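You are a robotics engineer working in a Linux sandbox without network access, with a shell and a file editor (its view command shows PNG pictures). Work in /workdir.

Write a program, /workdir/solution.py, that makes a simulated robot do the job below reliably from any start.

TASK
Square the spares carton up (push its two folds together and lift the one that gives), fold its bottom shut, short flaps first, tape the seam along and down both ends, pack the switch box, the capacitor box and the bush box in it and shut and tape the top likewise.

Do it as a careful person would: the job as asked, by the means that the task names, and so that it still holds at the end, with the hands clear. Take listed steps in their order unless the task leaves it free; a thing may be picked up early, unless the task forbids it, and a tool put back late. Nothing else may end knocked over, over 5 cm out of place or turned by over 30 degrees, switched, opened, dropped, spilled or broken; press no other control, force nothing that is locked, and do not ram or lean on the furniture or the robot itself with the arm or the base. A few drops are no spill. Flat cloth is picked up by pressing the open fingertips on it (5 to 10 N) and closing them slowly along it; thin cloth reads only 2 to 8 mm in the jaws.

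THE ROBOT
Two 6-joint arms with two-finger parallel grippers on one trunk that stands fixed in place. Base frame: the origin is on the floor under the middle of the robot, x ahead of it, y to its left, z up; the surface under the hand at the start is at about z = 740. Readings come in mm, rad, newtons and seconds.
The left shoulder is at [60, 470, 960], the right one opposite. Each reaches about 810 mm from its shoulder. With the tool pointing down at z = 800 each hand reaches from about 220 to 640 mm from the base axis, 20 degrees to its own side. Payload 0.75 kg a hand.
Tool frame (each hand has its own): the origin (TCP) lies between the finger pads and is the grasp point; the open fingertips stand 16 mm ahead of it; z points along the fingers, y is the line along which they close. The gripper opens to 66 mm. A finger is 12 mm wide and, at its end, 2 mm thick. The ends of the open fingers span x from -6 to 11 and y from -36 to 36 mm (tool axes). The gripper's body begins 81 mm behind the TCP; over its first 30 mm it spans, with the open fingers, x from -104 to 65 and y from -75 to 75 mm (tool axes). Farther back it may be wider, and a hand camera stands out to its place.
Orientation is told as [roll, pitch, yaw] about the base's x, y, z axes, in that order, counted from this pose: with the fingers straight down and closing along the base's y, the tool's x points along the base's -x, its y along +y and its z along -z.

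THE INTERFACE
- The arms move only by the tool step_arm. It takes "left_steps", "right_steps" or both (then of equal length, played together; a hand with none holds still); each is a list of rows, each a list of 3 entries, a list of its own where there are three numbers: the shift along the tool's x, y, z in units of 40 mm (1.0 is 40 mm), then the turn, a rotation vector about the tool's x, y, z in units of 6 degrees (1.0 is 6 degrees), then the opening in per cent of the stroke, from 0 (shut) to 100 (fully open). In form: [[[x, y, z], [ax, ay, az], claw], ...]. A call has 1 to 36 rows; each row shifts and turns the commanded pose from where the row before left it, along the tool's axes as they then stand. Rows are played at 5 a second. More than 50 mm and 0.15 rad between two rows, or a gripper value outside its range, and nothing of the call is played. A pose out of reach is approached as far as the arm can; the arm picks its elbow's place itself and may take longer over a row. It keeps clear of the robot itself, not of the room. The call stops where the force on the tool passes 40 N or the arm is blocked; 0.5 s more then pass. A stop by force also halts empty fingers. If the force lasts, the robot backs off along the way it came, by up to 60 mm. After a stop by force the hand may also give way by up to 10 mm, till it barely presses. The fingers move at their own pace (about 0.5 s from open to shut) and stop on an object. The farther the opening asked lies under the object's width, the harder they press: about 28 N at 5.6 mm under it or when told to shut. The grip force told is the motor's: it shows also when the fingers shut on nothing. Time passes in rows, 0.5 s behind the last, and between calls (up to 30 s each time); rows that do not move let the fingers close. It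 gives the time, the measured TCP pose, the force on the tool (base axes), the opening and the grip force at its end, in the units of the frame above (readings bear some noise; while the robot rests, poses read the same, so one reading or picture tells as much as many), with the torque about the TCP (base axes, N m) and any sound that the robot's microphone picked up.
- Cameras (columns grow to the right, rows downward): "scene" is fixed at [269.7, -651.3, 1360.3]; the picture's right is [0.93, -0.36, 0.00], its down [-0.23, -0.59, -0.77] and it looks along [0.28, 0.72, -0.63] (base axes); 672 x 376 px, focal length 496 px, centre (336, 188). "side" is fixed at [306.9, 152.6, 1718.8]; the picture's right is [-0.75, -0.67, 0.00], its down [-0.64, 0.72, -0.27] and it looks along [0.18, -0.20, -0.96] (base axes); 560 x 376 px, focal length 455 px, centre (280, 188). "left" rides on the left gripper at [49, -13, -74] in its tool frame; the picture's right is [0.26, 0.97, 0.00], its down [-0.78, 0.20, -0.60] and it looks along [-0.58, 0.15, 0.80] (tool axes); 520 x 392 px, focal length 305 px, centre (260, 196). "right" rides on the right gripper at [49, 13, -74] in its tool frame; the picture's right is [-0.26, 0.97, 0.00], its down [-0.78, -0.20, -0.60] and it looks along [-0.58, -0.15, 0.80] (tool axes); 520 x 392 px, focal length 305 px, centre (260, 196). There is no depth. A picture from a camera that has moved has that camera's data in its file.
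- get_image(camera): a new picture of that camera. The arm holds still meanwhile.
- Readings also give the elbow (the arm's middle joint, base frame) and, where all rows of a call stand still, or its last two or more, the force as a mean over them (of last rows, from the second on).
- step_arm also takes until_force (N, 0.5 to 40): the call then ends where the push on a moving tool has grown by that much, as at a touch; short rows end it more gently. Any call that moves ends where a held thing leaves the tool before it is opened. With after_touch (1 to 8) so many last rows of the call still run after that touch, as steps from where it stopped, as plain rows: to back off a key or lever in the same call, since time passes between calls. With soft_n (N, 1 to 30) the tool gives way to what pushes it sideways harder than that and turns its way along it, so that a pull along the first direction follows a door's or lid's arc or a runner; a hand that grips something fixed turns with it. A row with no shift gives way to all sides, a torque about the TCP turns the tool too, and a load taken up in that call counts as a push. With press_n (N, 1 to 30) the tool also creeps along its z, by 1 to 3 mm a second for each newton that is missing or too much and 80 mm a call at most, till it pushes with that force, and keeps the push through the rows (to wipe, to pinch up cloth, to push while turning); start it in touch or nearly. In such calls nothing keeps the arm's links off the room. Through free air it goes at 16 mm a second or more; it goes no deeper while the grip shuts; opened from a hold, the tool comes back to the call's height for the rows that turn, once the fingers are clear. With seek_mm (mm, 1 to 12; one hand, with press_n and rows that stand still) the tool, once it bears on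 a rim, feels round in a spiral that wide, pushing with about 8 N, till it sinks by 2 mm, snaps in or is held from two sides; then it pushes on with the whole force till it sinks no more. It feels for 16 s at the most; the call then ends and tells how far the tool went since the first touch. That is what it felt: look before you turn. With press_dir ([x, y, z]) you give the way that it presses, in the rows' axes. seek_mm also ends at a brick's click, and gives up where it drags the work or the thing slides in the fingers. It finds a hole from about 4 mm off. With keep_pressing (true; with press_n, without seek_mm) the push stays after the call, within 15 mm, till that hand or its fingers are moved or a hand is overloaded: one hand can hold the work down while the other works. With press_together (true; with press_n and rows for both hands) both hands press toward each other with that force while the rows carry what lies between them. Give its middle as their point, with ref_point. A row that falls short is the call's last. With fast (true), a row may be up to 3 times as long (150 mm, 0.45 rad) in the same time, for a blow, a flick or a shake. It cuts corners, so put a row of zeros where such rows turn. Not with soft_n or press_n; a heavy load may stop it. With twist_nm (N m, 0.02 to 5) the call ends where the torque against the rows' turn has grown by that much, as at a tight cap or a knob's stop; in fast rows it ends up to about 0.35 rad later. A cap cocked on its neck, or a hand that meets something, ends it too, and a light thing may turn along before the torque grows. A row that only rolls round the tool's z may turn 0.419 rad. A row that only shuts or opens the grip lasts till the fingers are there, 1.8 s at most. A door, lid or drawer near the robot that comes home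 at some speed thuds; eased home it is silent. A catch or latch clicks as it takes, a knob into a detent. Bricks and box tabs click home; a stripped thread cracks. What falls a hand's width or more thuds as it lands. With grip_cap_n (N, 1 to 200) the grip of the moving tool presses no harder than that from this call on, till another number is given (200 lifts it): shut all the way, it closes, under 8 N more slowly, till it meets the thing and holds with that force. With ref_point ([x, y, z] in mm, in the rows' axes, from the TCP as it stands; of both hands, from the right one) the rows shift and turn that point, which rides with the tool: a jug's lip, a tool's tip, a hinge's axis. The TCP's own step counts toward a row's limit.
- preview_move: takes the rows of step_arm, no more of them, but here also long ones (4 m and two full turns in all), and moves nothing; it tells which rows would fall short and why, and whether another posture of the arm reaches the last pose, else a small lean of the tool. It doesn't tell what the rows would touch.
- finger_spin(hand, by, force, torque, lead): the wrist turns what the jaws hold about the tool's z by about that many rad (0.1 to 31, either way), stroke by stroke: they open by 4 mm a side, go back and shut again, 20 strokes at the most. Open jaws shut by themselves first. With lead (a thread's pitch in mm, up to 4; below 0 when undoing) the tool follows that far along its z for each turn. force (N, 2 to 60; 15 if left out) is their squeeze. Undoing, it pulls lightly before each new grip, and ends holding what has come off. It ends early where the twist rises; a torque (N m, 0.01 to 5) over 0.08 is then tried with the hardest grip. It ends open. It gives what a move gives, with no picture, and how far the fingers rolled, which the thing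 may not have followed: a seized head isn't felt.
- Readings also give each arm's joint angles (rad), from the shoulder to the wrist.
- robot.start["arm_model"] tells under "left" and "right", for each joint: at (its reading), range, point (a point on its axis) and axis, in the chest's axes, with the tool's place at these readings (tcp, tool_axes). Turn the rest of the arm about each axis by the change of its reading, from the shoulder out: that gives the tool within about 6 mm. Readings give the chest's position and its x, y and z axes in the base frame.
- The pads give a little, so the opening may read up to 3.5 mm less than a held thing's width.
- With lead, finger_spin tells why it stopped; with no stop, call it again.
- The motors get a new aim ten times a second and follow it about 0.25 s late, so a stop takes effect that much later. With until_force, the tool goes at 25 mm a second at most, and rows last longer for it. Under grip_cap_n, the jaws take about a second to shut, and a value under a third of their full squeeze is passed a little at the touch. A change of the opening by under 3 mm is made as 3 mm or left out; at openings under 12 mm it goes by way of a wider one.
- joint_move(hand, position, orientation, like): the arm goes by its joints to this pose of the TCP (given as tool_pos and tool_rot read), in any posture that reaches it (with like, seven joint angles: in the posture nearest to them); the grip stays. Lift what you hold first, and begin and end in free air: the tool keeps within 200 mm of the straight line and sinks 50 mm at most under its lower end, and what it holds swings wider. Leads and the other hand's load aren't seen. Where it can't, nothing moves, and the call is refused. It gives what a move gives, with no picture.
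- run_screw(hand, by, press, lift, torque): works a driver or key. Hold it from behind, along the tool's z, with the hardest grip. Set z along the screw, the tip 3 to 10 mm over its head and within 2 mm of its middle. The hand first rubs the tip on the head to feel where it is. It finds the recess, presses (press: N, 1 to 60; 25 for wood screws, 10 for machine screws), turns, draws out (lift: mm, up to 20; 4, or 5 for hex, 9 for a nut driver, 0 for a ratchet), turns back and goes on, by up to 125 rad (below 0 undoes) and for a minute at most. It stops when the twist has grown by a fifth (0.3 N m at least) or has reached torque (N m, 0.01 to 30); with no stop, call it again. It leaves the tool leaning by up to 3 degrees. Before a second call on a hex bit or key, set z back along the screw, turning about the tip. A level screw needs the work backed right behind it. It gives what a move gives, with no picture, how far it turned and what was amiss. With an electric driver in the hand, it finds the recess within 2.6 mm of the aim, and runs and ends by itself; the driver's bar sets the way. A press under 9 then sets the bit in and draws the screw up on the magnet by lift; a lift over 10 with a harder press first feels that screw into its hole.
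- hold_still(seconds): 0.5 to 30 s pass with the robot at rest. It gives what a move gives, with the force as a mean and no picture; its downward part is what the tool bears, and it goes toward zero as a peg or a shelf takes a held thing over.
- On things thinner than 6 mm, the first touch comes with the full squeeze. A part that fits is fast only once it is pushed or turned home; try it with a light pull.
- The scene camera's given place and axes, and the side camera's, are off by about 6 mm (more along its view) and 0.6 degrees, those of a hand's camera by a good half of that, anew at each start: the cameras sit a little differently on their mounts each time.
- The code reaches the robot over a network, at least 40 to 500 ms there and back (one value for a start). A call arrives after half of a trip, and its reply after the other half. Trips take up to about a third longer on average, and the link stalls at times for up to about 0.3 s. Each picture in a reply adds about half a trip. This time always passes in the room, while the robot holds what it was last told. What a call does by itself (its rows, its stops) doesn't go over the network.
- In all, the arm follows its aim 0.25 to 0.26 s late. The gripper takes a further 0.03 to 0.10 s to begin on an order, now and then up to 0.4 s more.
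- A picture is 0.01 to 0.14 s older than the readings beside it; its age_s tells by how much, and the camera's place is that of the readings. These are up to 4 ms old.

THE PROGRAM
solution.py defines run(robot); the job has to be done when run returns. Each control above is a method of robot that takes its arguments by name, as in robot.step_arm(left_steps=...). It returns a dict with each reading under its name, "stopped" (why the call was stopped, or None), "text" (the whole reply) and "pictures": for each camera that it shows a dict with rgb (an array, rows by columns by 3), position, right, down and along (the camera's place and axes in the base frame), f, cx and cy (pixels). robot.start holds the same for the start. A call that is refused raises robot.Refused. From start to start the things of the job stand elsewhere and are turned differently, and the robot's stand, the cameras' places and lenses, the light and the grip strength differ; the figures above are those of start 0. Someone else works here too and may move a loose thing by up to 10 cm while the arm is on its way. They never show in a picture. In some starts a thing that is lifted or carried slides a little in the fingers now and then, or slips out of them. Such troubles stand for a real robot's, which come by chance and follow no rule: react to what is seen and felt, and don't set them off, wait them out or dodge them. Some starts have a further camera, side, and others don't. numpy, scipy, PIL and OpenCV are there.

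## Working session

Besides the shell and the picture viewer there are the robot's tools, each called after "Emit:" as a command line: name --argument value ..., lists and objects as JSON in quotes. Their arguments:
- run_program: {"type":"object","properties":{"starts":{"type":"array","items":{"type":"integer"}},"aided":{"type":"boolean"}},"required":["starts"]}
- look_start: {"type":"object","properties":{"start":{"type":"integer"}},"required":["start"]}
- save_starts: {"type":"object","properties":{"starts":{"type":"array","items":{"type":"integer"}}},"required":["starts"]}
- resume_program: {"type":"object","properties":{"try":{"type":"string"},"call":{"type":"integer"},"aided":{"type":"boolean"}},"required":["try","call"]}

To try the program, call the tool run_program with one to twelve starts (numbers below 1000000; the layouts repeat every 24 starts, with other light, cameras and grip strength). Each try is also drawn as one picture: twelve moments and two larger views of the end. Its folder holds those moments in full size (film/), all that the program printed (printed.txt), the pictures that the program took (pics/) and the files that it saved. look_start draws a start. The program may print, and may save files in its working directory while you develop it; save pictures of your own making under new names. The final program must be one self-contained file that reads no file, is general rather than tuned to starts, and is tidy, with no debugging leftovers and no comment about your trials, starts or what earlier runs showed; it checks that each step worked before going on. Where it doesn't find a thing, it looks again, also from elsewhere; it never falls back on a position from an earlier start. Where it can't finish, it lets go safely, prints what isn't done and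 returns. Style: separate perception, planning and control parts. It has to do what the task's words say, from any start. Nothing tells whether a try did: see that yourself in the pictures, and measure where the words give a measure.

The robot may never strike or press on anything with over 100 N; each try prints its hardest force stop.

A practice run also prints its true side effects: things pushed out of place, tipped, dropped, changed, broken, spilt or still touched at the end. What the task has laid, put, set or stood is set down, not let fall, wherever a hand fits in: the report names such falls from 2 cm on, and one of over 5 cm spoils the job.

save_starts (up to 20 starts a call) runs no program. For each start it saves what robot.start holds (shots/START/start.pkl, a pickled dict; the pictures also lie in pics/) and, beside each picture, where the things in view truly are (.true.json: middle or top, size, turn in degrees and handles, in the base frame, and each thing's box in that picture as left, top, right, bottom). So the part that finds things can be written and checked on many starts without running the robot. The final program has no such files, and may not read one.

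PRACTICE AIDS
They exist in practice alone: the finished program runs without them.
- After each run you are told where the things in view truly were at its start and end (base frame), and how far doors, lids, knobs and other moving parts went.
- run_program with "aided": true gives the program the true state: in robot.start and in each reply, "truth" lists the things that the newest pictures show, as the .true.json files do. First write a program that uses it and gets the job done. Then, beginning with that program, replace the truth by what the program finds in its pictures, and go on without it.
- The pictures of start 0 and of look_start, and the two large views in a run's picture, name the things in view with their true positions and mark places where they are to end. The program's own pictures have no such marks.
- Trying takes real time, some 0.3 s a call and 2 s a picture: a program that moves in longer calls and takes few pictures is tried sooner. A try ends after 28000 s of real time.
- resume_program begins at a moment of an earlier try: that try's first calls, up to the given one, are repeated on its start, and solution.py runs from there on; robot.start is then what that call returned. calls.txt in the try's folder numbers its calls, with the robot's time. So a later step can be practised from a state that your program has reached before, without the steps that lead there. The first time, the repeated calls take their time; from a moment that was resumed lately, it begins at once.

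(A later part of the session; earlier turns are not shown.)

```bash
cd /workdir; cat src/p9_job.py src/p9b_run.py
```

```text
# ---------------------------------------------------------------------------
# Control: the pieces of work.
# ---------------------------------------------------------------------------

class Worker:
    def __init__(self, control, scene):
        self.control, self.scene = control, scene
        self.move, self.swing, self.carried = control.move, control.swing, None

    def withdraw(self):
        """Takes the hands off the work after a mishap, and sets down what they still carry."""
        hands = self.control.hands
        if not 17 < hands["right"].opening < 30:
            self.scene.hold(None)
        if self.carried and abs(hands["left"].opening - self.carried.size[1] + 1.5) > 4:
            self.carry(None)
        for _ in range(3):
            with suppress(Mishap):
                self.move({name: Goal(hand.p, hand.R, hand.gap if hand.load.weight else min(hand.opening + 12, FULL_GAP))
                           for name, hand in hands.items()}, rest=3)
                self.move({name: [Goal(hand.p - 15 * hand.R[:, 2] + 10 * Z, hand.R),
                                  Goal(hand.p - 15 * hand.R[:, 2] + np.clip(960 - hand.p[2], 70, 170) * Z, hand.R)]
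                           for name, hand in hands.items() if hand.p[2] < 1020} or {"left": hands["left"].goal}, 12)
                break
        if self.scene.held:
            self.return_gun()
        if self.carried:
            self.return_box()

    # Squaring up

    def drag_flat(self):
        flat = self.scene.flat
        self.swing(path(on_flat(flat, 0, 70), on_flat(flat, 0, 12), on_flat(flat, 1, 12)))
        self.move(on_flat(flat, 0, 40))
        self.scene.confirm_flat()
        self.move(on_flat(flat, 0, 32))
        self.move(on_flat(flat, 0, 12, 9), 6, rest=2)
        self.move(path(*[on_flat(flat, share, 12, 9) for share in np.linspace(0, 1, 5)]), 10)
        self.move(on_flat(flat, 1, 60))

    def open_flat(self):
        """Pushes the folds together, lifts the right one, and follows it up as the carton gives."""
        def folds(left, right, rise, *rest):
            return at_folds(flat.middle + left * along + Z, flat.middle - right * along + rise * Z, *rest)

        def opened(shear, force=3):
            share = np.interp(shear, (45, 85), (0, 1))
            left = (1 - share) * (flat.middle + 185 * along) + share * (OPENING_PLACE + 113 * Y) + 8 * Z
            right = left + vec(0, -229 - 150 * cos(shear), 150 * sin(shear) - 16)
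            return at_folds(left, right, force, np.interp(shear, (45, 85), (28, 36)) * vec(1, 0) + (0, -8), 0)

        flat = self.scene.flat
        along = turn(Z, flat.yaw) @ Y
        high = {name: goal._replace(p=goal.p + 60 * Z) for name, goal in folds(198, 198, 2, 0, (16, 12), 0).items()}
        self.swing(path(high, opened(88)))
        self.scene.confirm_flat()
        self.scene.expect(*[Carton(*OPENING_PLACE[:2], 0, True, False, shear) for shear in (38, 26, 50)])
        self.move(folds(197, 197, 2, 0, (16, 12)), 10)
        self.move(path(folds(186, 186, 2, 2, (18, 14)), folds(187, 187, 2, 9, (18, 14))), 3, rest=2)
        self.move(path(folds(187, 185, 38, 10, (22, 11)), folds(187, 185, 38, 12, (29, 5))), 5, 3)
        if self.span() < 364:
            raise Mishap("the fingers lost the folds")
        self.move(folds(187, 185, 38, 21, (29, 5)), 6, 3, rest=4)
        for force, *leans in ((19, 30, 3), (22, 30, 3), (22, 30, -4), (23, 34, -10), (23, 34, 8), (23, 25, 0)):
            self.move(folds(187, 179, 72, force, leans), 7, 3, rest=2)
            if self.span() < 365:
                break
        else:
            self.move(path(folds(187, 185, 38, 9, (22, 11)), folds(187, 187, 3, 8, (18, 14))), 5, 3)
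            raise Mishap("the folds did not give")
        self.move(path(*[opened(shear) for shear in (45, 60, 75, 90)]), 10, 4)
        self.control.wait(3)
        left = opened(90, 0)["left"]
        rights = [at_tip(OPENING_PLACE + vec(0, -116 - 150 * cos(shear), 150 * sin(shear) - 8), leaning(-1, -4))
                  for shear in (70, 50, 36)]
        self.move({"right": rights + [rights[-1]._replace(p=rights[-1].p + vec(0, -15, 15)),
                                      rights[-1]._replace(p=rights[-1].p + vec(0, 0, 100))],
                   "left": [left] * 3 + [left._replace(p=left.p + vec(0, 25, 20)),
                                         left._replace(p=left.p + vec(0, 35, 90))]}, 15)
        self.scene.done()

    def span(self):
        return np.linalg.norm(self.control.left.tip - self.control.right.tip)

    def crease_walls(self):
        """Folds the walls as far past square as they go, from where they spring back to square."""
        def corner(*how):
            return {"right": over_corner(carton, *how)}

        carton = self.scene.carton
        start = carton.shear
        self.swing({"right": [over_corner(carton, start, off=15, up=55), over_corner(carton, 136)],
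                    "left": [at_left_fold(carton, 35, 50), at_left_fold(carton)]})
        self.scene.confirm_carton()
        self.scene.expect(*[carton.but(shear=shear) for shear in (89, 75, 60)])
        self.move({"right": over_corner(carton, start, off=15, up=2),
                   "left": at_left_fold(carton, 12, 0, 1)}, 10)
        self.move(corner(start, 3) | {"left": at_left_fold(carton, 0, 0, 2)}, 6)
        self.move(path(*[corner(*how) for how in ((45, 4, 1), (58, 4, 1), (70, 5, 2), (85, 6, 4), (95, 6, 8),
                                                  (102, 4, 17)) if how[0] > start]), 8, rest=2)
        self.move({"left": [at_left_fold(carton, 35, 35), at_left_fold(carton, 140, 150, 0, 30)]})
        self.move(path(corner(110, 3, 17), corner(120, 2, 16), corner(130, 1, 16), corner(137, 1, 16)), 8)
        self.control.wait(4)
        self.move(path(corner(120, 0, 4), corner(100, 0, 2), corner(90, 0, 0, 15), corner(90, 0, 0, 15, 70)), 10)
        self.scene.done()

    # Turning the carton

    def stand_up(self):
        """Pinches both short flaps of the lying carton and sets it on its other end."""
        def tipped(share):
            centre = carton.centre + (goal.centre - carton.centre) * share
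            centre[2] = TABLE + 22 + max(78 * cos(90 * share) + height * sin(90 * share), 93 + (height - 78) * share)
            return by_short_flaps(centre, carton.yaw + (goal.yaw - carton.yaw) * share, 90 * share, 0, force=0.6)

        def lying(gap, back=0, up=0):
            return by_short_flaps(carton.centre + up * Z, carton.yaw, 0, gap, back)

        def standing(gap, up=0):
            return by_short_flaps(goal.centre + up * Z, goal.yaw, 90, gap)

        carton = self.scene.carton
        goal, height = Carton(*FOLDING_POSE, False, carton.closed), Carton.standing_height(carton.closed)
        arc = [tipped(share) for share in np.linspace(0, 1, 7)]
        self.swing(path(lying(50, 65, 90), lying(50, 65), lying(50), *arc, standing(0)))
        self.move(lying(50, 65))
        self.scene.confirm_carton()
        self.scene.expect(goal)
        self.move(lying(50), 15)
        self.move(lying(0), rest=3)
        self.move(path(*arc), 20, 5)
        self.move(standing(0, -2), 7)
        self.move(standing(40), rest=2)
        self.move(standing(40, 68))
        self.scene.done()

    def lay_down(self):
        """Takes the standing carton between the fingertips and lays it over with its upper end away."""
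        def tipped(share):
            centre = carton.centre + (end - carton.centre) * share
            centre[2] = TABLE + 22 + max(123 * cos(90 * share) + 78 * sin(90 * share), 125 - 38 * share)
            return by_end_walls(centre, carton.yaw * (1 - share), 90 * share, 11)

        def standing(force, off=0, up=0):
            return by_end_walls(carton.centre + up * Z, carton.yaw, 0, force, off)

        def lying(force, off=0, up=0, back=0):
            return by_end_walls(end + up * Z - back * X, 0, 90, force, off)

        carton, end = self.scene.carton, LYING_PLACE + 78.5 * Z
        arc = [tipped(share) for share in np.linspace(0, 1, 7)]
        self.swing(path(standing(0, 40, 25), standing(0), *arc, lying(0), lying(0, 40, 70)))
        self.scene.confirm_carton()
        self.scene.expect(Carton(*LYING_PLACE[:2], 0, True, True))
        self.move(standing(0, 15))
        self.move(path(standing(1), standing(11)), 6, rest=2)
        self.move(arc[0], 10)
        self.move(path(*arc[1:], lying(11, 0, 10)), 15)
        self.move(lying(11, 0, -2), 5)
        self.move(path(lying(0, 15), lying(0, 40, 70), lying(0, 30, 150, 40)), 12)
        self.scene.done()

    def slide(self, pose):
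        start = self.scene.carton
        stations = [start.but(x=x, y=y, yaw=yaw) for x, y, yaw in np.linspace((start.x, start.y, start.yaw), pose, 7)]
        carrying = [at_end_edges(station, 7) for station in stations]
        self.swing(path(at_end_edges(start, 0, 14, 52), *carrying, at_end_edges(stations[-1], 0, 14, 50)))
        self.scene.confirm_carton()
        self.scene.expect(stations[-1])
        self.move(at_end_edges(start, 0, 13), 15)
        self.move(path(at_end_edges(start, 1), carrying[0]), 5)
        self.move(path(*carrying[1:]), 10, 4)
        self.move(path(at_end_edges(stations[-1], 0, 12), at_end_edges(stations[-1], 0, 14, 50)), 12)
        self.scene.done()

    # Flaps

    def approach_flaps(self, goals, flaps):
        self.swing(path(*goals))
        self.scene.confirm_carton()
        self.scene.expect(self.scene.carton.but(flaps=flaps))
        self.move(goals[1])

    def spread(self, long):
        carton = self.scene.carton
        goals = spreading(carton, long)
        self.approach_flaps(goals, (*carton.flaps[:2], -53, -53) if long else (-53, -53, *carton.flaps[2:]))
        self.move(path(*goals[2:]), 10)
        self.control.wait(3)
        self.control.lift(100)
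        self.scene.done()

    def fold_shorts(self):
        goals = folding_shorts(self.scene.carton)
        self.approach_flaps(goals, (81, 81, *self.scene.carton.flaps[2:]))
        self.move(path(*goals[2:]), 10)
        self.control.wait(8)
        self.move(path(*[{name: Goal(goal.p, goal.R) for name, goal in goals[i].items()} for i in (-3, -5, -6)]), 15)
        self.control.lift(70)
        self.scene.done()

    def fold_longs(self):
        """The long flaps catch on the short ones at first, and work past them under a steady push."""
        def lag(goal):
            left, right = self.control.left.p - goal["left"].p, self.control.right.p - goal["right"].p
            return (left - right) @ carton.v

        carton = self.scene.carton
        goals = folding_longs(carton)
        self.approach_flaps(goals, (87, 87, 52, 52))
        self.move(path(*goals[2:6]), 10)
        for goal in goals[6:9]:
            self.move(goal, 5)
            for _ in range(5):
                if lag(goal) > 18:
                    self.control.wait(3)
        if lag(goals[8]) > 30:
            raise Mishap("the long flaps are caught on the short ones")
        self.move(path(*goals[9:]), 8)
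        self.control.wait(8)
        self.control.lift(90)
        self.scene.done()

    # Tape

    def tape(self):
        self.take_gun()
        self.lay_tape()
        self.return_gun()

    def take_gun(self):
        """Grips the handle lightly and raises it until it rests against the hand, then grips hard."""
        def hand(*how):
            return {"right": over_handle(self.scene.gun, roll, *how)}

        roll = handle_roll(self.control.right, self.scene.gun)
        self.swing(path(hand(45, 10, 50), hand(0, 0, 50), hand(45, 14, 0, 25), hand(95, 26, 0, 30)))
        self.scene.confirm_gun()
        self.move(hand(0, 0, 50), 10)
        self.move(hand(0, 0, 0), rest=5, grip_cap_n=10)
        self.scene.hold(gun_in_hand(50))
        with suppress(Slip):
            self.move(path(hand(25, 6, 0, 8), hand(45, 14, 0, 25)), 8, rest=2)
        self.move(hand(45, 14, 0, 25), rest=2, grip_cap_n=200)
        self.scene.hold(gun_in_hand(42))
        if not 17 < self.control.right.opening < 25:
            raise Mishap("the handle is not square in the jaws")
        self.move(hand(95, 26, 0, 30), 14)

    def return_gun(self):
        def hand(up, pitch, gap):
            return {"right": over_handle(self.scene.gun, roll, up, pitch, gap)}

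        roll = handle_roll(self.control.right, self.scene.gun)
        self.swing(path(hand(95, 26, 0), hand(0, 0, 0)), 25, 5)
        self.move(hand(35, 12, 0), 20)
        self.move(path(hand(17, 6, 0), hand(0, 0, 0)), 7)
        self.scene.hold(None)
        self.move(hand(0, 0, 50), rest=2)
        self.move(hand(50, 10, 50))

    def lay_tape(self):
        """One strip: up the right end wall, along the seam, down the left end wall, and cut off."""
        def roll(*stations, step=6):
            goals = [rolling(carton, self.scene.held, *station) for station in stations]
            self.move({"right": [goal._replace(p=goal.p + trim) for goal in goals]}, step, 4)
            miss = self.scene.held.moved(*goals[-1][:2]).origin - self.scene.held.moved(right.p, right.R).origin
            trim[:] += 0.7 * (carton.v * (miss @ carton.v) if trim.any() else miss)

        def left(place, *stations, step=20):
            self.move({"left": [place(carton, *station) for station in stations]}, step)

        carton, right, trim = self.scene.carton, self.control.right, np.zeros(3)
        self.swing({"left": [on_long_flaps(carton, 70, 85), on_long_flaps(carton, 70, 0)]})
        self.scene.confirm_carton()
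        left(on_long_flaps, (70, 42), (70, 15, 8), (70, 2, 14), step=8)
        self.scene.expect(carton.but(flaps=(90,) * 4))
        self.scene.done()
        self.swing({"right": [rolling(carton, self.scene.held, *station) for station in (
            (-180, 20, 0), (-125, -55, -8), (-125, 14, 0), (20, 14, 20), (125, 12, 55), (125, -60, 62),
            (132, -60, 33))]}, 25, 5)
        roll((-160, -56, 0), step=18)
        self.scene.measure_grip()
        roll((-130, -56, 0), (-125, -56, 0, 5))
        roll((-125, -20, 0, 5, 1))
        roll((-125, 2, 0, 5, 1), (-125, 12, 0, 3, 1), (-122, 22, 0), (-102, 22, 0))
        roll((-101, 13.5, 0, 1, -6))
        roll((-70, 13.5, 0, 1, -6), (-30, 13.5, 3, 1, -6), (0, 13.5, 5, 1, -6), step=9)
        left(on_long_flaps, (70, 5), (110, 60), (170, 80), step=15)
        self.swing({"left": [beside_seam(carton, 100, 55), beside_seam(carton, 0, 1)]})
        roll((40, 13.5, 22, 1, -6), (80, 13.5, 42, 1, -6), step=10)
        left(beside_seam, (50, 45), (0, 20), (0, 2, 12))
        roll((116, 13.5, 54, 1, -6))
        roll((119, 16, 55), (142, 12, 55), (142, -4, 55))
        roll((129, -4, 55), (125, -4, 55, -4.5))
        roll((125, -55, 55, -4.5, -1))
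        roll((128, -48, 33, -4.5))
        roll((130, -40, 24, -4.5))
        roll((155, -44, 28), (165, 50, 25), (120, 130, 15), step=15)
        left(beside_seam, (0, 30), (100, 70))
        roll((0, 110, 0), step=25)

    # Packing

    def pack(self, kind):
        def placing(*how):
            return {"left": in_carton(self.scene.carton, kind, *how)}

        def picking(height, gap):
            return {"left": above_box(self.scene.boxes[kind], height, gap)}

        self.swing(path(picking(130, FULL_GAP), picking(0, FULL_GAP), picking(170, FULL_GAP), placing(175), placing(0)))
        self.move(picking(45, FULL_GAP))
        self.scene.confirm_box(kind)
        self.move(path(picking(30, FULL_GAP), picking(0, FULL_GAP)), 10)
        self.move(picking(0, kind.size[1] - 8), rest=3)
        if abs(self.control.left.opening - kind.size[1] + 1.5) > 4:
            raise Mishap(f"the {kind.name} is not square in the jaws")
        self.carry(kind)
        self.move(path(picking(170, None), placing(175), placing(30)))
        self.move(placing(0), 8)
        self.carry(None)
        self.move(placing(0, kind.size[1] + 7), rest=2)
        self.move(placing(170))
        self.scene.confirm_packed(kind)

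    def carry(self, kind):
        self.carried, self.control.left.load = kind, Load([(0, 0, 15, 42)], 0.8) if kind else Load()

    def return_box(self):
        def over(height, gap=None):
            return {"left": above_box(box, height, gap)}

        box = self.scene.boxes[self.carried]
        self.move(path(over(170), over(25)))
        self.move(over(0), 8)
        self.carry(None)
        self.move(over(0, FULL_GAP), rest=2)
        self.move(over(130))
# ---------------------------------------------------------------------------
# The job: look, choose the step that the carton's state calls for, do it, look again.
# ---------------------------------------------------------------------------

TRIES = 5


def next_step(scene, worker):
    """The name of what is to be done next and the work that does it, or None when all is done."""
    carton = scene.carton
    if scene.flat:
        if np.linalg.norm(scene.flat.middle - FLAT_PLACE) + 3 * abs(scene.flat.yaw) > 25:
            return "draw the flat carton near", worker.drag_flat
        return "open the carton", worker.open_flat
    if carton.lying:
        if carton.shear < 85:
            return "square the carton", worker.crease_walls
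        return "stand the carton up", worker.stand_up
    if scene.taped:
        if carton.closed:
            return None
        if carton.offset(*TIPPING_POSE) > 25:
            return "turn the carton to face the robot", partial(worker.slide, TIPPING_POSE)
        return "lay the carton over", worker.lay_down
    if carton.closed and scene.boxes:
        if max(carton.flaps[2:]) > -35:
            return "spread the long flaps", partial(worker.spread, True)
        if max(carton.flaps[:2]) > -35:
            return "spread the short flaps", partial(worker.spread, False)
        kind = next(iter(scene.boxes))
        return "pack the " + kind.name, partial(worker.pack, kind)
    if max(carton.flaps[2:]) < 25 and min(carton.flaps[:2]) < 74:
        return "fold the short flaps", worker.fold_shorts
    if min(carton.flaps[2:]) < 40:
        return "fold the long flaps", worker.fold_longs
    if carton.offset(*TAPING_POSE) > 18:
        return "turn the carton for taping", partial(worker.slide, TAPING_POSE)
    return "tape the seam", worker.tape


def left_undone(scene):
    carton, undone = scene.carton, []
    if not carton or carton.shear < 80:
        undone.append("squaring the carton")
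    if not (carton and (carton.closed or scene.taped)):
        undone.append("shutting and taping the bottom")
    undone += [f"packing the {kind.name}" for kind in BOXES if kind not in [box.kind for box in scene.packed]]
    if not (carton and carton.closed and scene.taped):
        undone.append("shutting and taping the top")
    return undone


def work_through(scene, worker):
    tries = Counter()
    while step := next_step(scene, worker):
        name, work = step
        key = name, bool(scene.carton and scene.carton.closed)
        tries[key] += 1
        if tries[key] > TRIES:
            raise Trouble(f"could not {name}")
        print(name)
        try:
            work()
        except Mishap as mishap:
            print("  cut short:", mishap)
            worker.withdraw()
        scene.look()


def run(robot):
    control = Control(robot)
    scene = Scene(control, Eyes(control, robot.start["pictures"]))
    worker = Worker(control, scene)
    control.obstacles = scene.obstacles
    try:
        scene.survey()
        work_through(scene, worker)
        print("done")
    except (Trouble, robot.Refused) as trouble:
        print(f"stopped: {trouble}. Not done: {'; '.join(left_undone(scene))}")
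        with suppress(Trouble, robot.Refused):
            worker.withdraw()
```

```bash
cd /workdir; cat dev/job.py dev/dbg.py
```

```text
"""the real job with logging, dumps and resuming; the truth (if given) is only logged"""
from aid import *
import dbg,resource
class DEyes(Eyes):
    def view(s,camera):
        if DRY: return s.control.picture(camera)
        v=Eyes.view(s,camera); s.F=getattr(s,'F',set())|s.control.fresh; return v
    def views(s,hands=('left','right')):
        s.F=set(); V=Eyes.views(s,hands); s.control.fresh=s.F
        fs=[f.function for f in __import__('inspect').stack()[1:6] if f.function not in('look_at','look_down','views','<genexpr>','<dictcomp>')]
        if s.calibration: dump(s.control,fs[0]+('_'+fs[1] if fs[0]=='confirm_carton' else ''),V)
        return V
class NB:
    def __init__(s,b): s.truth,s.fresh=b.truth,b.fresh
    def pic(s,*a): pass
class DScene(Scene):
    def survey(s):
        b=s.control
        if DRY:
            for j in s.eyes.SURVEY: b.swing({n:Goal(*h.arm.pose(vec(*j)),66) for n,h in b.hands.items()},rest=3)
            s.eyes.look_down({"left": vec(450, 270, TABLE), "right": vec(450, -350, TABLE)}); s.eyes.look_at(vec(430,-40,740))
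            s.flat=true_flat(b); s.gun=lying_gun(b); s.boxes={k:true_box(b,k) for k in BOXES}; return
        sv=s.eyes.survey
        def survey():
            m,sd=sv(); f=FlatCarton.find(m); b.keep['cal']={n:s.eyes.calibration.errors(n) for n in s.eyes.calibration.slices}
            if 'spares carton' in b.truth:
                t=true_flat(b); a=f.yaw-t.yaw; A=turn(Z,a); b.keep['gauge']=(A,f.middle-A@t.middle,a); print('CAL gauge',f.middle-t.middle,round(a,1))
                b.note(dict(truth=list(b.truth.values())))
            dump(b,'survey',m+sd); s.eyes.calibration=Cal(b.keep['cal']); return m,sd
        s.eyes.survey=survey; Scene.survey(s); del s.eyes.survey
        print('FLAT',I(s.flat.middle[:2]),round(s.flat.yaw,1),round(s.flat.likeness,2)); s.tell_gun(); [s.tell_box(k) for k in BOXES]; b.save()
    def tell_gun(s):
        g=s.gun; t='red tape gun' in s.control.truth and lying_gun(s.control)
        print('GUN',I(g.origin[:2]),round(bearing(g.frame[:,0]),1),round(g.likeness,2),*(['err',I((g.origin-t.origin)[:2])] if t else []))
    def tell_box(s,k,x=None):
        x=x or s.boxes[k]; t=k.name in s.control.truth and true_box(s.control,k)
        print('BOX',k.name,I(x.top),round(x.yaw),round(x.likeness,2),*(['err',I(x.top-t.top),round(wrap(x.yaw-t.yaw,180))] if t else []))
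    def look(s):
        if DRY:
            if s.outcomes: s.carton,s.flat,s.outcomes=s.outcomes[0],None,[]; s.taped=s.carton.sealed
            elif s.flat: s.flat=FlatCarton(*FLAT_PLACE[:2],0)
            s.eyes.look_at(s.carton.centre if s.carton else s.flat.middle,0,s.carton.u if s.taped else 0*Z); return
        Scene.look(s)
        if s.flat: print('SEE flat',I(s.flat.middle[:2]),round(s.flat.yaw,1),round(s.flat.likeness,2))
        else:
            c=s.carton; e=''
            try: t=true_carton(NB(s.control),c); e=f'err {I([c.x-t.x,c.y-t.y,c.yaw-t.yaw,c.shear-t.shear])} {I(np.subtract(c.flaps,t.flaps))}'
            except Exception: pass
            print('SEE',said(c),'closed'*c.closed,'TAPED'*s.taped,f'L{c.likeness:.2f}',e)
        s.control.save()
    def confirm_flat(s): DRY or Scene.confirm_flat(s)
    def confirm_carton(s): DRY or Scene.confirm_carton(s)
    def confirm_gun(s):
        try: DRY or Scene.confirm_gun(s)
        finally: s.tell_gun()
    def confirm_box(s,k):
        try: DRY or Scene.confirm_box(s,k)
        finally: s.tell_box(k)
    def confirm_packed(s,k):
        if DRY: s.packed.append(s.boxes.pop(k)); return
        Scene.confirm_packed(s,k); s.tell_box(k,s.packed[-1])
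    def measure_grip(s):
        if DRY: return
        Scene.measure_grip(s); g=gun_in_hand(42); print('GRIP',I(g.frame.T@(s.held.origin-g.origin)),I(np.degrees(rotvec(g.frame.T@s.held.frame))),round(s.held.likeness,2))
class DWorker(Worker):
    def span(s):
        d=(372 if np.linalg.norm(s.control.right.push)<21.5 else 350) if DRY else Worker.span(s); print('span',round(d)); return d
def setup(robot,run=None,n=0):
    b=Control(robot,run,n)
    if not run: b.keep['fixed']={k:dict(position=v['position']) for k,v in robot.start['pictures'].items() if k not in os.environ.get('NOCAM','')}
    e=DEyes(b,b.keep['fixed']); S=DScene(b,e); b.job=S; b.obstacles=S.obstacles; W=DWorker(b,S)
    if run:
        e.calibration=Cal(b.keep['cal']); S.__dict__.update(b.keep.get('job',{})); S.boxes={k:Box(k,x.top,x.yaw) for k in BOXES for kk,x in S.boxes.items() if kk.name==k.name}; S.hold(S.held)
    return b,S,W
class Enough(Exception): pass
def go(robot,run=None,n=0,until=None,first=None):
    b,S,W=setup(robot,run,n); ns=dbg.next_step
    def step(scene,worker):
        x=ns(scene,worker)
        if x:
            print('STEP',x[0],'from call',b.n,f"t{b.r['t']:.0f}")
            if until and until(x[0],S): raise Enough
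        return x
    dbg.next_step=step
    try:
        if not run: S.survey()
        if first: first(b,S,W)
        work_through(S,W); print('DONE',f"t{b.r['t']:.0f}")
    except Enough: pass
    except Exception as e:
        print('FAILED',''.join(traceback.format_exception(e)[-6:]))
    print('CPU',round(time.process_time()),'MB',resource.getrusage(0).ru_maxrss//1024)
"""development wrapper: loads src/p*.py, logs, keeps the truth and the state for resuming"""
import glob,os,pickle,builtins,time,sys,re,traceback
for _f in sorted(glob.glob('/workdir/src/p*.py')): exec(compile(open(_f).read(),_f,'exec'),globals())
Kind.__new__.__defaults__=(0.4,)
np.set_printoptions(precision=1,suppress=True,linewidth=220)
DRY=os.getcwd().startswith('/tmp/dry')
def print(*a):
    with open('log.txt','a') as f: builtins.print(*a,file=f)
cv2.setNumThreads(1)
def I(v): return '['+' '.join(str(int(round(x))) for x in v)+']'
def load(run,n):
    while not os.path.exists(f:=f'/workdir/runs/{run}/st/{n}.pkl'): n-=1
    d=pickle.load(open(f,'rb'))
    while 'left_tool_pos' not in d['r']:
        n-=1
        if os.path.exists(f:=f'/workdir/runs/{run}/st/{n}.pkl'): d['r']={**pickle.load(open(f,'rb'))['r'],**d['r']}
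    return d
_Control=Control
class Control(_Control):
    def __init__(s,robot,run=None,n=0):
        s.truth={}; s.n=n; s.fresh=set(); s.quiet=False; s.keep={}
        if run:
            d=load(run,n); s.truth=d['truth']; s.robot=robot; s.cameras=['scene','side','left','right']; s.keep=d.get('keep',{})
            s.hands={h:Hand(h,sg,d['r']) for h,sg in SIDES}; s.left,s.right=s.hands['left'],s.hands['right']; s.r=d['r']
            for h,hand in s.hands.items():
                if 'hands' in d: hand.__dict__.update(d['hands'][h]); hand.arm.offsets=d['hands'][h].get('offsets',np.zeros(6)); hand.load=hand.load or Load()
                else: hand.aim=d['cmd'][h]; hand.gap=d['claw'][h]*0.66
            s.note(d['r'])
        else:
            super().__init__(robot); s.note(robot.start)
        s.obstacles=s.blocks
    def blocks(s):
        B=[block_between((245,-900,700),(1000,900,740)),block_between((-400,-900,700),(160,900,835)),block_between((615,-250,700),(900,160,1005)),block_between((320,190,700),(610,370,780))]
        K=s.keep
        if 'home' in K and not K.get('held'): o,G=K['home']; B.append(Block(o+G@vec(-141,50.5,0),G,vec(154,63,29)))
        x=K.get('fake') or box(s)
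        if x and not K.get('flat'):
            import clear; fl={n:t['now'] for n,t in s.truth.items() if 'flap' in n}; fl.update(K.get('flaps',{}))
            for n,o,A,lo,hi in clear.panels(*x,fl): B.append(Block(o+A@(vec(*lo)+hi)/2,A,(vec(*hi)-lo)/2))
        return B
    def note(s,r):
        if 'left_tool_pos' in r: s.r={k:v for k,v in r.items() if k!='pictures'}
        if r.get('truth') is not None:
            s.fresh=set()
            for t in r['truth']:
                k=t['name'].replace('spares carton ',''); t=dict(t); s.truth[k]=t; s.fresh.add(k)
                if 'gauge' in s.keep:
                    A,d,a=s.keep['gauge']
                    for f in ('centre','pivot','top'):
                        if f in t: t[f]=A@t[f]+d
                    if 'handles' in t: t['handles']=[A@x+d for x in t['handles']]
                    if 'yaw' in t: t['yaw']+=a
        s.save()
    def save(s):
        os.makedirs('st',exist_ok=True)
        if hasattr(s,'job'): s.keep['job']={k:getattr(s.job,k) for k in ('flat','carton','gun','held','boxes','outcomes','packed','taped') if hasattr(s.job,k)}
        pickle.dump(dict(truth=s.truth,r=s.r,keep=s.keep,hands={h:{k:v for k,v in x.__dict__.items() if k!='arm'}|{'offsets':x.arm.offsets} for h,x in s.hands.items()}),open(f'st/{s.n}.pkl','wb'))
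    def call(s,control,**k):
        r=super().call(control,**k); s.n+=1; s.note(r)
        if m:=re.search(r'[^\n]*(out of reach|fell short|falls short)[^\n]*',r.get('text','')): print('   SHORT',m.group(0))
        if r.get('stopped'): print('   STOPPED',r['stopped'])
        if m:=re.search(r'[^\n]*(sound|heard)[^\n]*',r.get('text','')): print('   SOUND',m.group(0))
        return r
    def move(s,paths,*a,**k):
        s.wanted={h:g[-1] for h,g in as_paths(paths).items()}; return super().move(paths,*a,**k)
    def swing(s,paths,*a,**k):
        s.wanted={h:g[0] for h,g in as_paths(paths).items()}; s.swinging=True
        try: super().swing(paths,*a,**k)
        finally: s.swinging=False
    def play(s,plan,rest,**k):
        for h,st in plan.items():
            arm=s.hands[h].arm; p,R=arm.pose(st[-1][0]); w=s.wanted[h]; room=min(arm.room(x[0]) for x in (st[-1:] if getattr(s,'swinging',0) else st))
            if np.linalg.norm(p-w.p)>2 or angle_between(R,w.R)>2.5 or room<0.09: print('   UNREACH',s.n+1,h,I(w.p),I(p-w.p),round(angle_between(R,w.R),1),'room',round(room,2),st[-1][0])
        try: super().play(plan,rest,**k)
        finally: s.save(); s.show(plan)
    def show(s,hs=()):
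        t=f"#{s.n} {s.r['t']:.0f}s"
        for h in hs:
            x=s.hands[h]; t+=f" |{h[0]} {I(x.p)} e{I(x.p-s.wanted[h].p)} F{I(x.force)}"+(f" o{x.opening:.0f}" if x.gap<1.5<x.opening else '')
        T=s.truth; f=lambda e:' '.join(f"{T[k]['now']:.0f}" if (k:=f'{w} {e} flap') in s.fresh else '-' for w in ('front','back','left','right'))
        w=[180-T[k]['now'] if k=='back wall' else T[k]['now'] for k in ('left wall','right wall','back wall') if k in s.fresh]
        b=box(s)
        if b: c,C=b; t+=f" || {I(c)} y{np.degrees(np.arctan2(-C[0,0],C[1,0])):.0f} w{I(C[:,2]*100)}"
        print(t,f"a{w[0] if w else -1:.0f} B[{f('bottom')}] T[{f('top')}]")
    def pic(s,*cams):
        for c in cams: p=s.picture(c)
        return p
def box(b):
    """centre of the wall box and its axes: to the left wall, to the back wall, to the top"""
    T=b.truth; pts={'spares carton':(0,-76.5,0)}
    for e,s in (('top',1),('bottom',-1)):
        pts[f'front {e} flap']=(0,-76.5,48*s); pts[f'back {e} flap']=(0,76.5,48*s); pts[f'left {e} flap']=(111.5,0,44*s); pts[f'right {e} flap']=(-111.5,0,44*s)
    pts.update({'left wall':(111.5,0,0),'right wall':(-111.5,0,0),'back wall':(0,76.5,0)})
    ks=[k for k in pts if k in b.fresh]
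    if len(ks)<3: return None
    P=np.array([pts[k] for k in ks],float); Q=np.array([T[k]['pivot' if 'flap' in k else 'centre'] for k in ks])
    if np.linalg.matrix_rank(P-P.mean(0),1)<2: return None
    R=Rotation.align_vectors(Q-Q.mean(0),P-P.mean(0))[0].as_matrix()
    return Q.mean(0)-R@P.mean(0),R
def true_gun(b,G0):
    if 'red tape gun' not in b.fresh: return None
    t=b.truth['red tape gun']; c=np.array(t['centre']); d=np.array(t['handles'][0])-c
    def f(v):
        G=from_rotvec(v)@G0
        return np.r_[G@vec(-93,-17,0.3)-d,1.5*(np.degrees(np.arccos(np.clip(G[2,2],-1,1)))-t['tilt'])*(t['tilt']>5),3*v]
    G=from_rotvec(least_squares(f,np.zeros(3)+1e-3).x)@G0
    return c+G@vec(141,-50.5,0),G

class Cal:
    def __init__(s,E): s.E=E
    def errors(s,n): return s.E[n]
def true_flat(b):
    t=b.truth['spares carton']; c=vec(*t['centre'])+turn(Z,t['yaw'])@vec(75,0,0); return FlatCarton(c[0],c[1],t['yaw']+90)
def wrapped(f):
    try: f()
    except Exception as e: print('FAILED',''.join(traceback.format_exception(e)[-6:]))
def begin(robot,run=None,n=0):
    b=Control(robot,run,n)
    if run:
        e=Eyes(b,b.keep['fixed']); e.calibration=Cal(b.keep['cal'])
        if DRY: e.view=lambda c:b.picture(c)
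        return b,e
    b.keep['flat']=True; b.keep['check']=False; b.keep['fixed']={k:dict(position=v['position']) for k,v in robot.start['pictures'].items()}; e=Eyes(b,b.keep['fixed'])
    if DRY:
        e.view=lambda c:b.picture(c)
        for j in e.SURVEY: b.swing({n:Goal(*h.arm.pose(vec(*j)),66) for n,h in b.hands.items()},rest=3); b.pic('left','right')
        e.look_at(vec(430,-40,740)); return b,e
    t0=time.time(); V,miss=e.survey(); f=FlatCarton.find(V); b.pic('side'); t=true_flat(b); a=f.yaw-t.yaw; A=turn(Z,a)
    b.keep['cal']={n:e.calibration.errors(n) for n in e.calibration.slices}; b.keep['gauge']=(A,f.middle-A@t.middle,a); b.keep['found']=f; b.pic('side')
    print('CAL miss',round(miss,2),'pairs',len(e.calibration.pairs),'like',round(f.likeness,2),'gauge',f.middle-t.middle,round(a,1),'single',[(v.camera,I((g:=FlatCarton.find([v])).middle[:2]-f.middle[:2]),round(g.likeness,2)) for v in V[-4:]])
    for n,x in b.keep['cal'].items(): print('   ',n,I(x*np.r_[1,1,1,[1000]*9][:len(x)]))
    dump(b,'survey',V); return b,e
def dump(b,label,V):
    if DRY: return
    os.makedirs('obs',exist_ok=True)
    pickle.dump(dict(views=[{k:x for k,x in v.__dict__.items() if k not in('arm','robot','edges','slacks','hsv')}|{'side':v.arm and -v.arm.sense} for v in V],truth={k:b.truth[k] for k in b.fresh},alltruth=b.truth,keep=b.keep,hands={n:(h.p,h.R,h.opening) for n,h in b.hands.items()}),open(f'obs/{b.n:03d}_{label}.pkl','wb'))
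def undump(f):
    d=pickle.load(open(f,'rb')); V=[]
    for x in d['views']: v=View.__new__(View); v.__dict__.update(x); v.arm=x['side'] and Arm(x['side']); v.slacks={}; V.append(v)
    d['views']=V; return d
```

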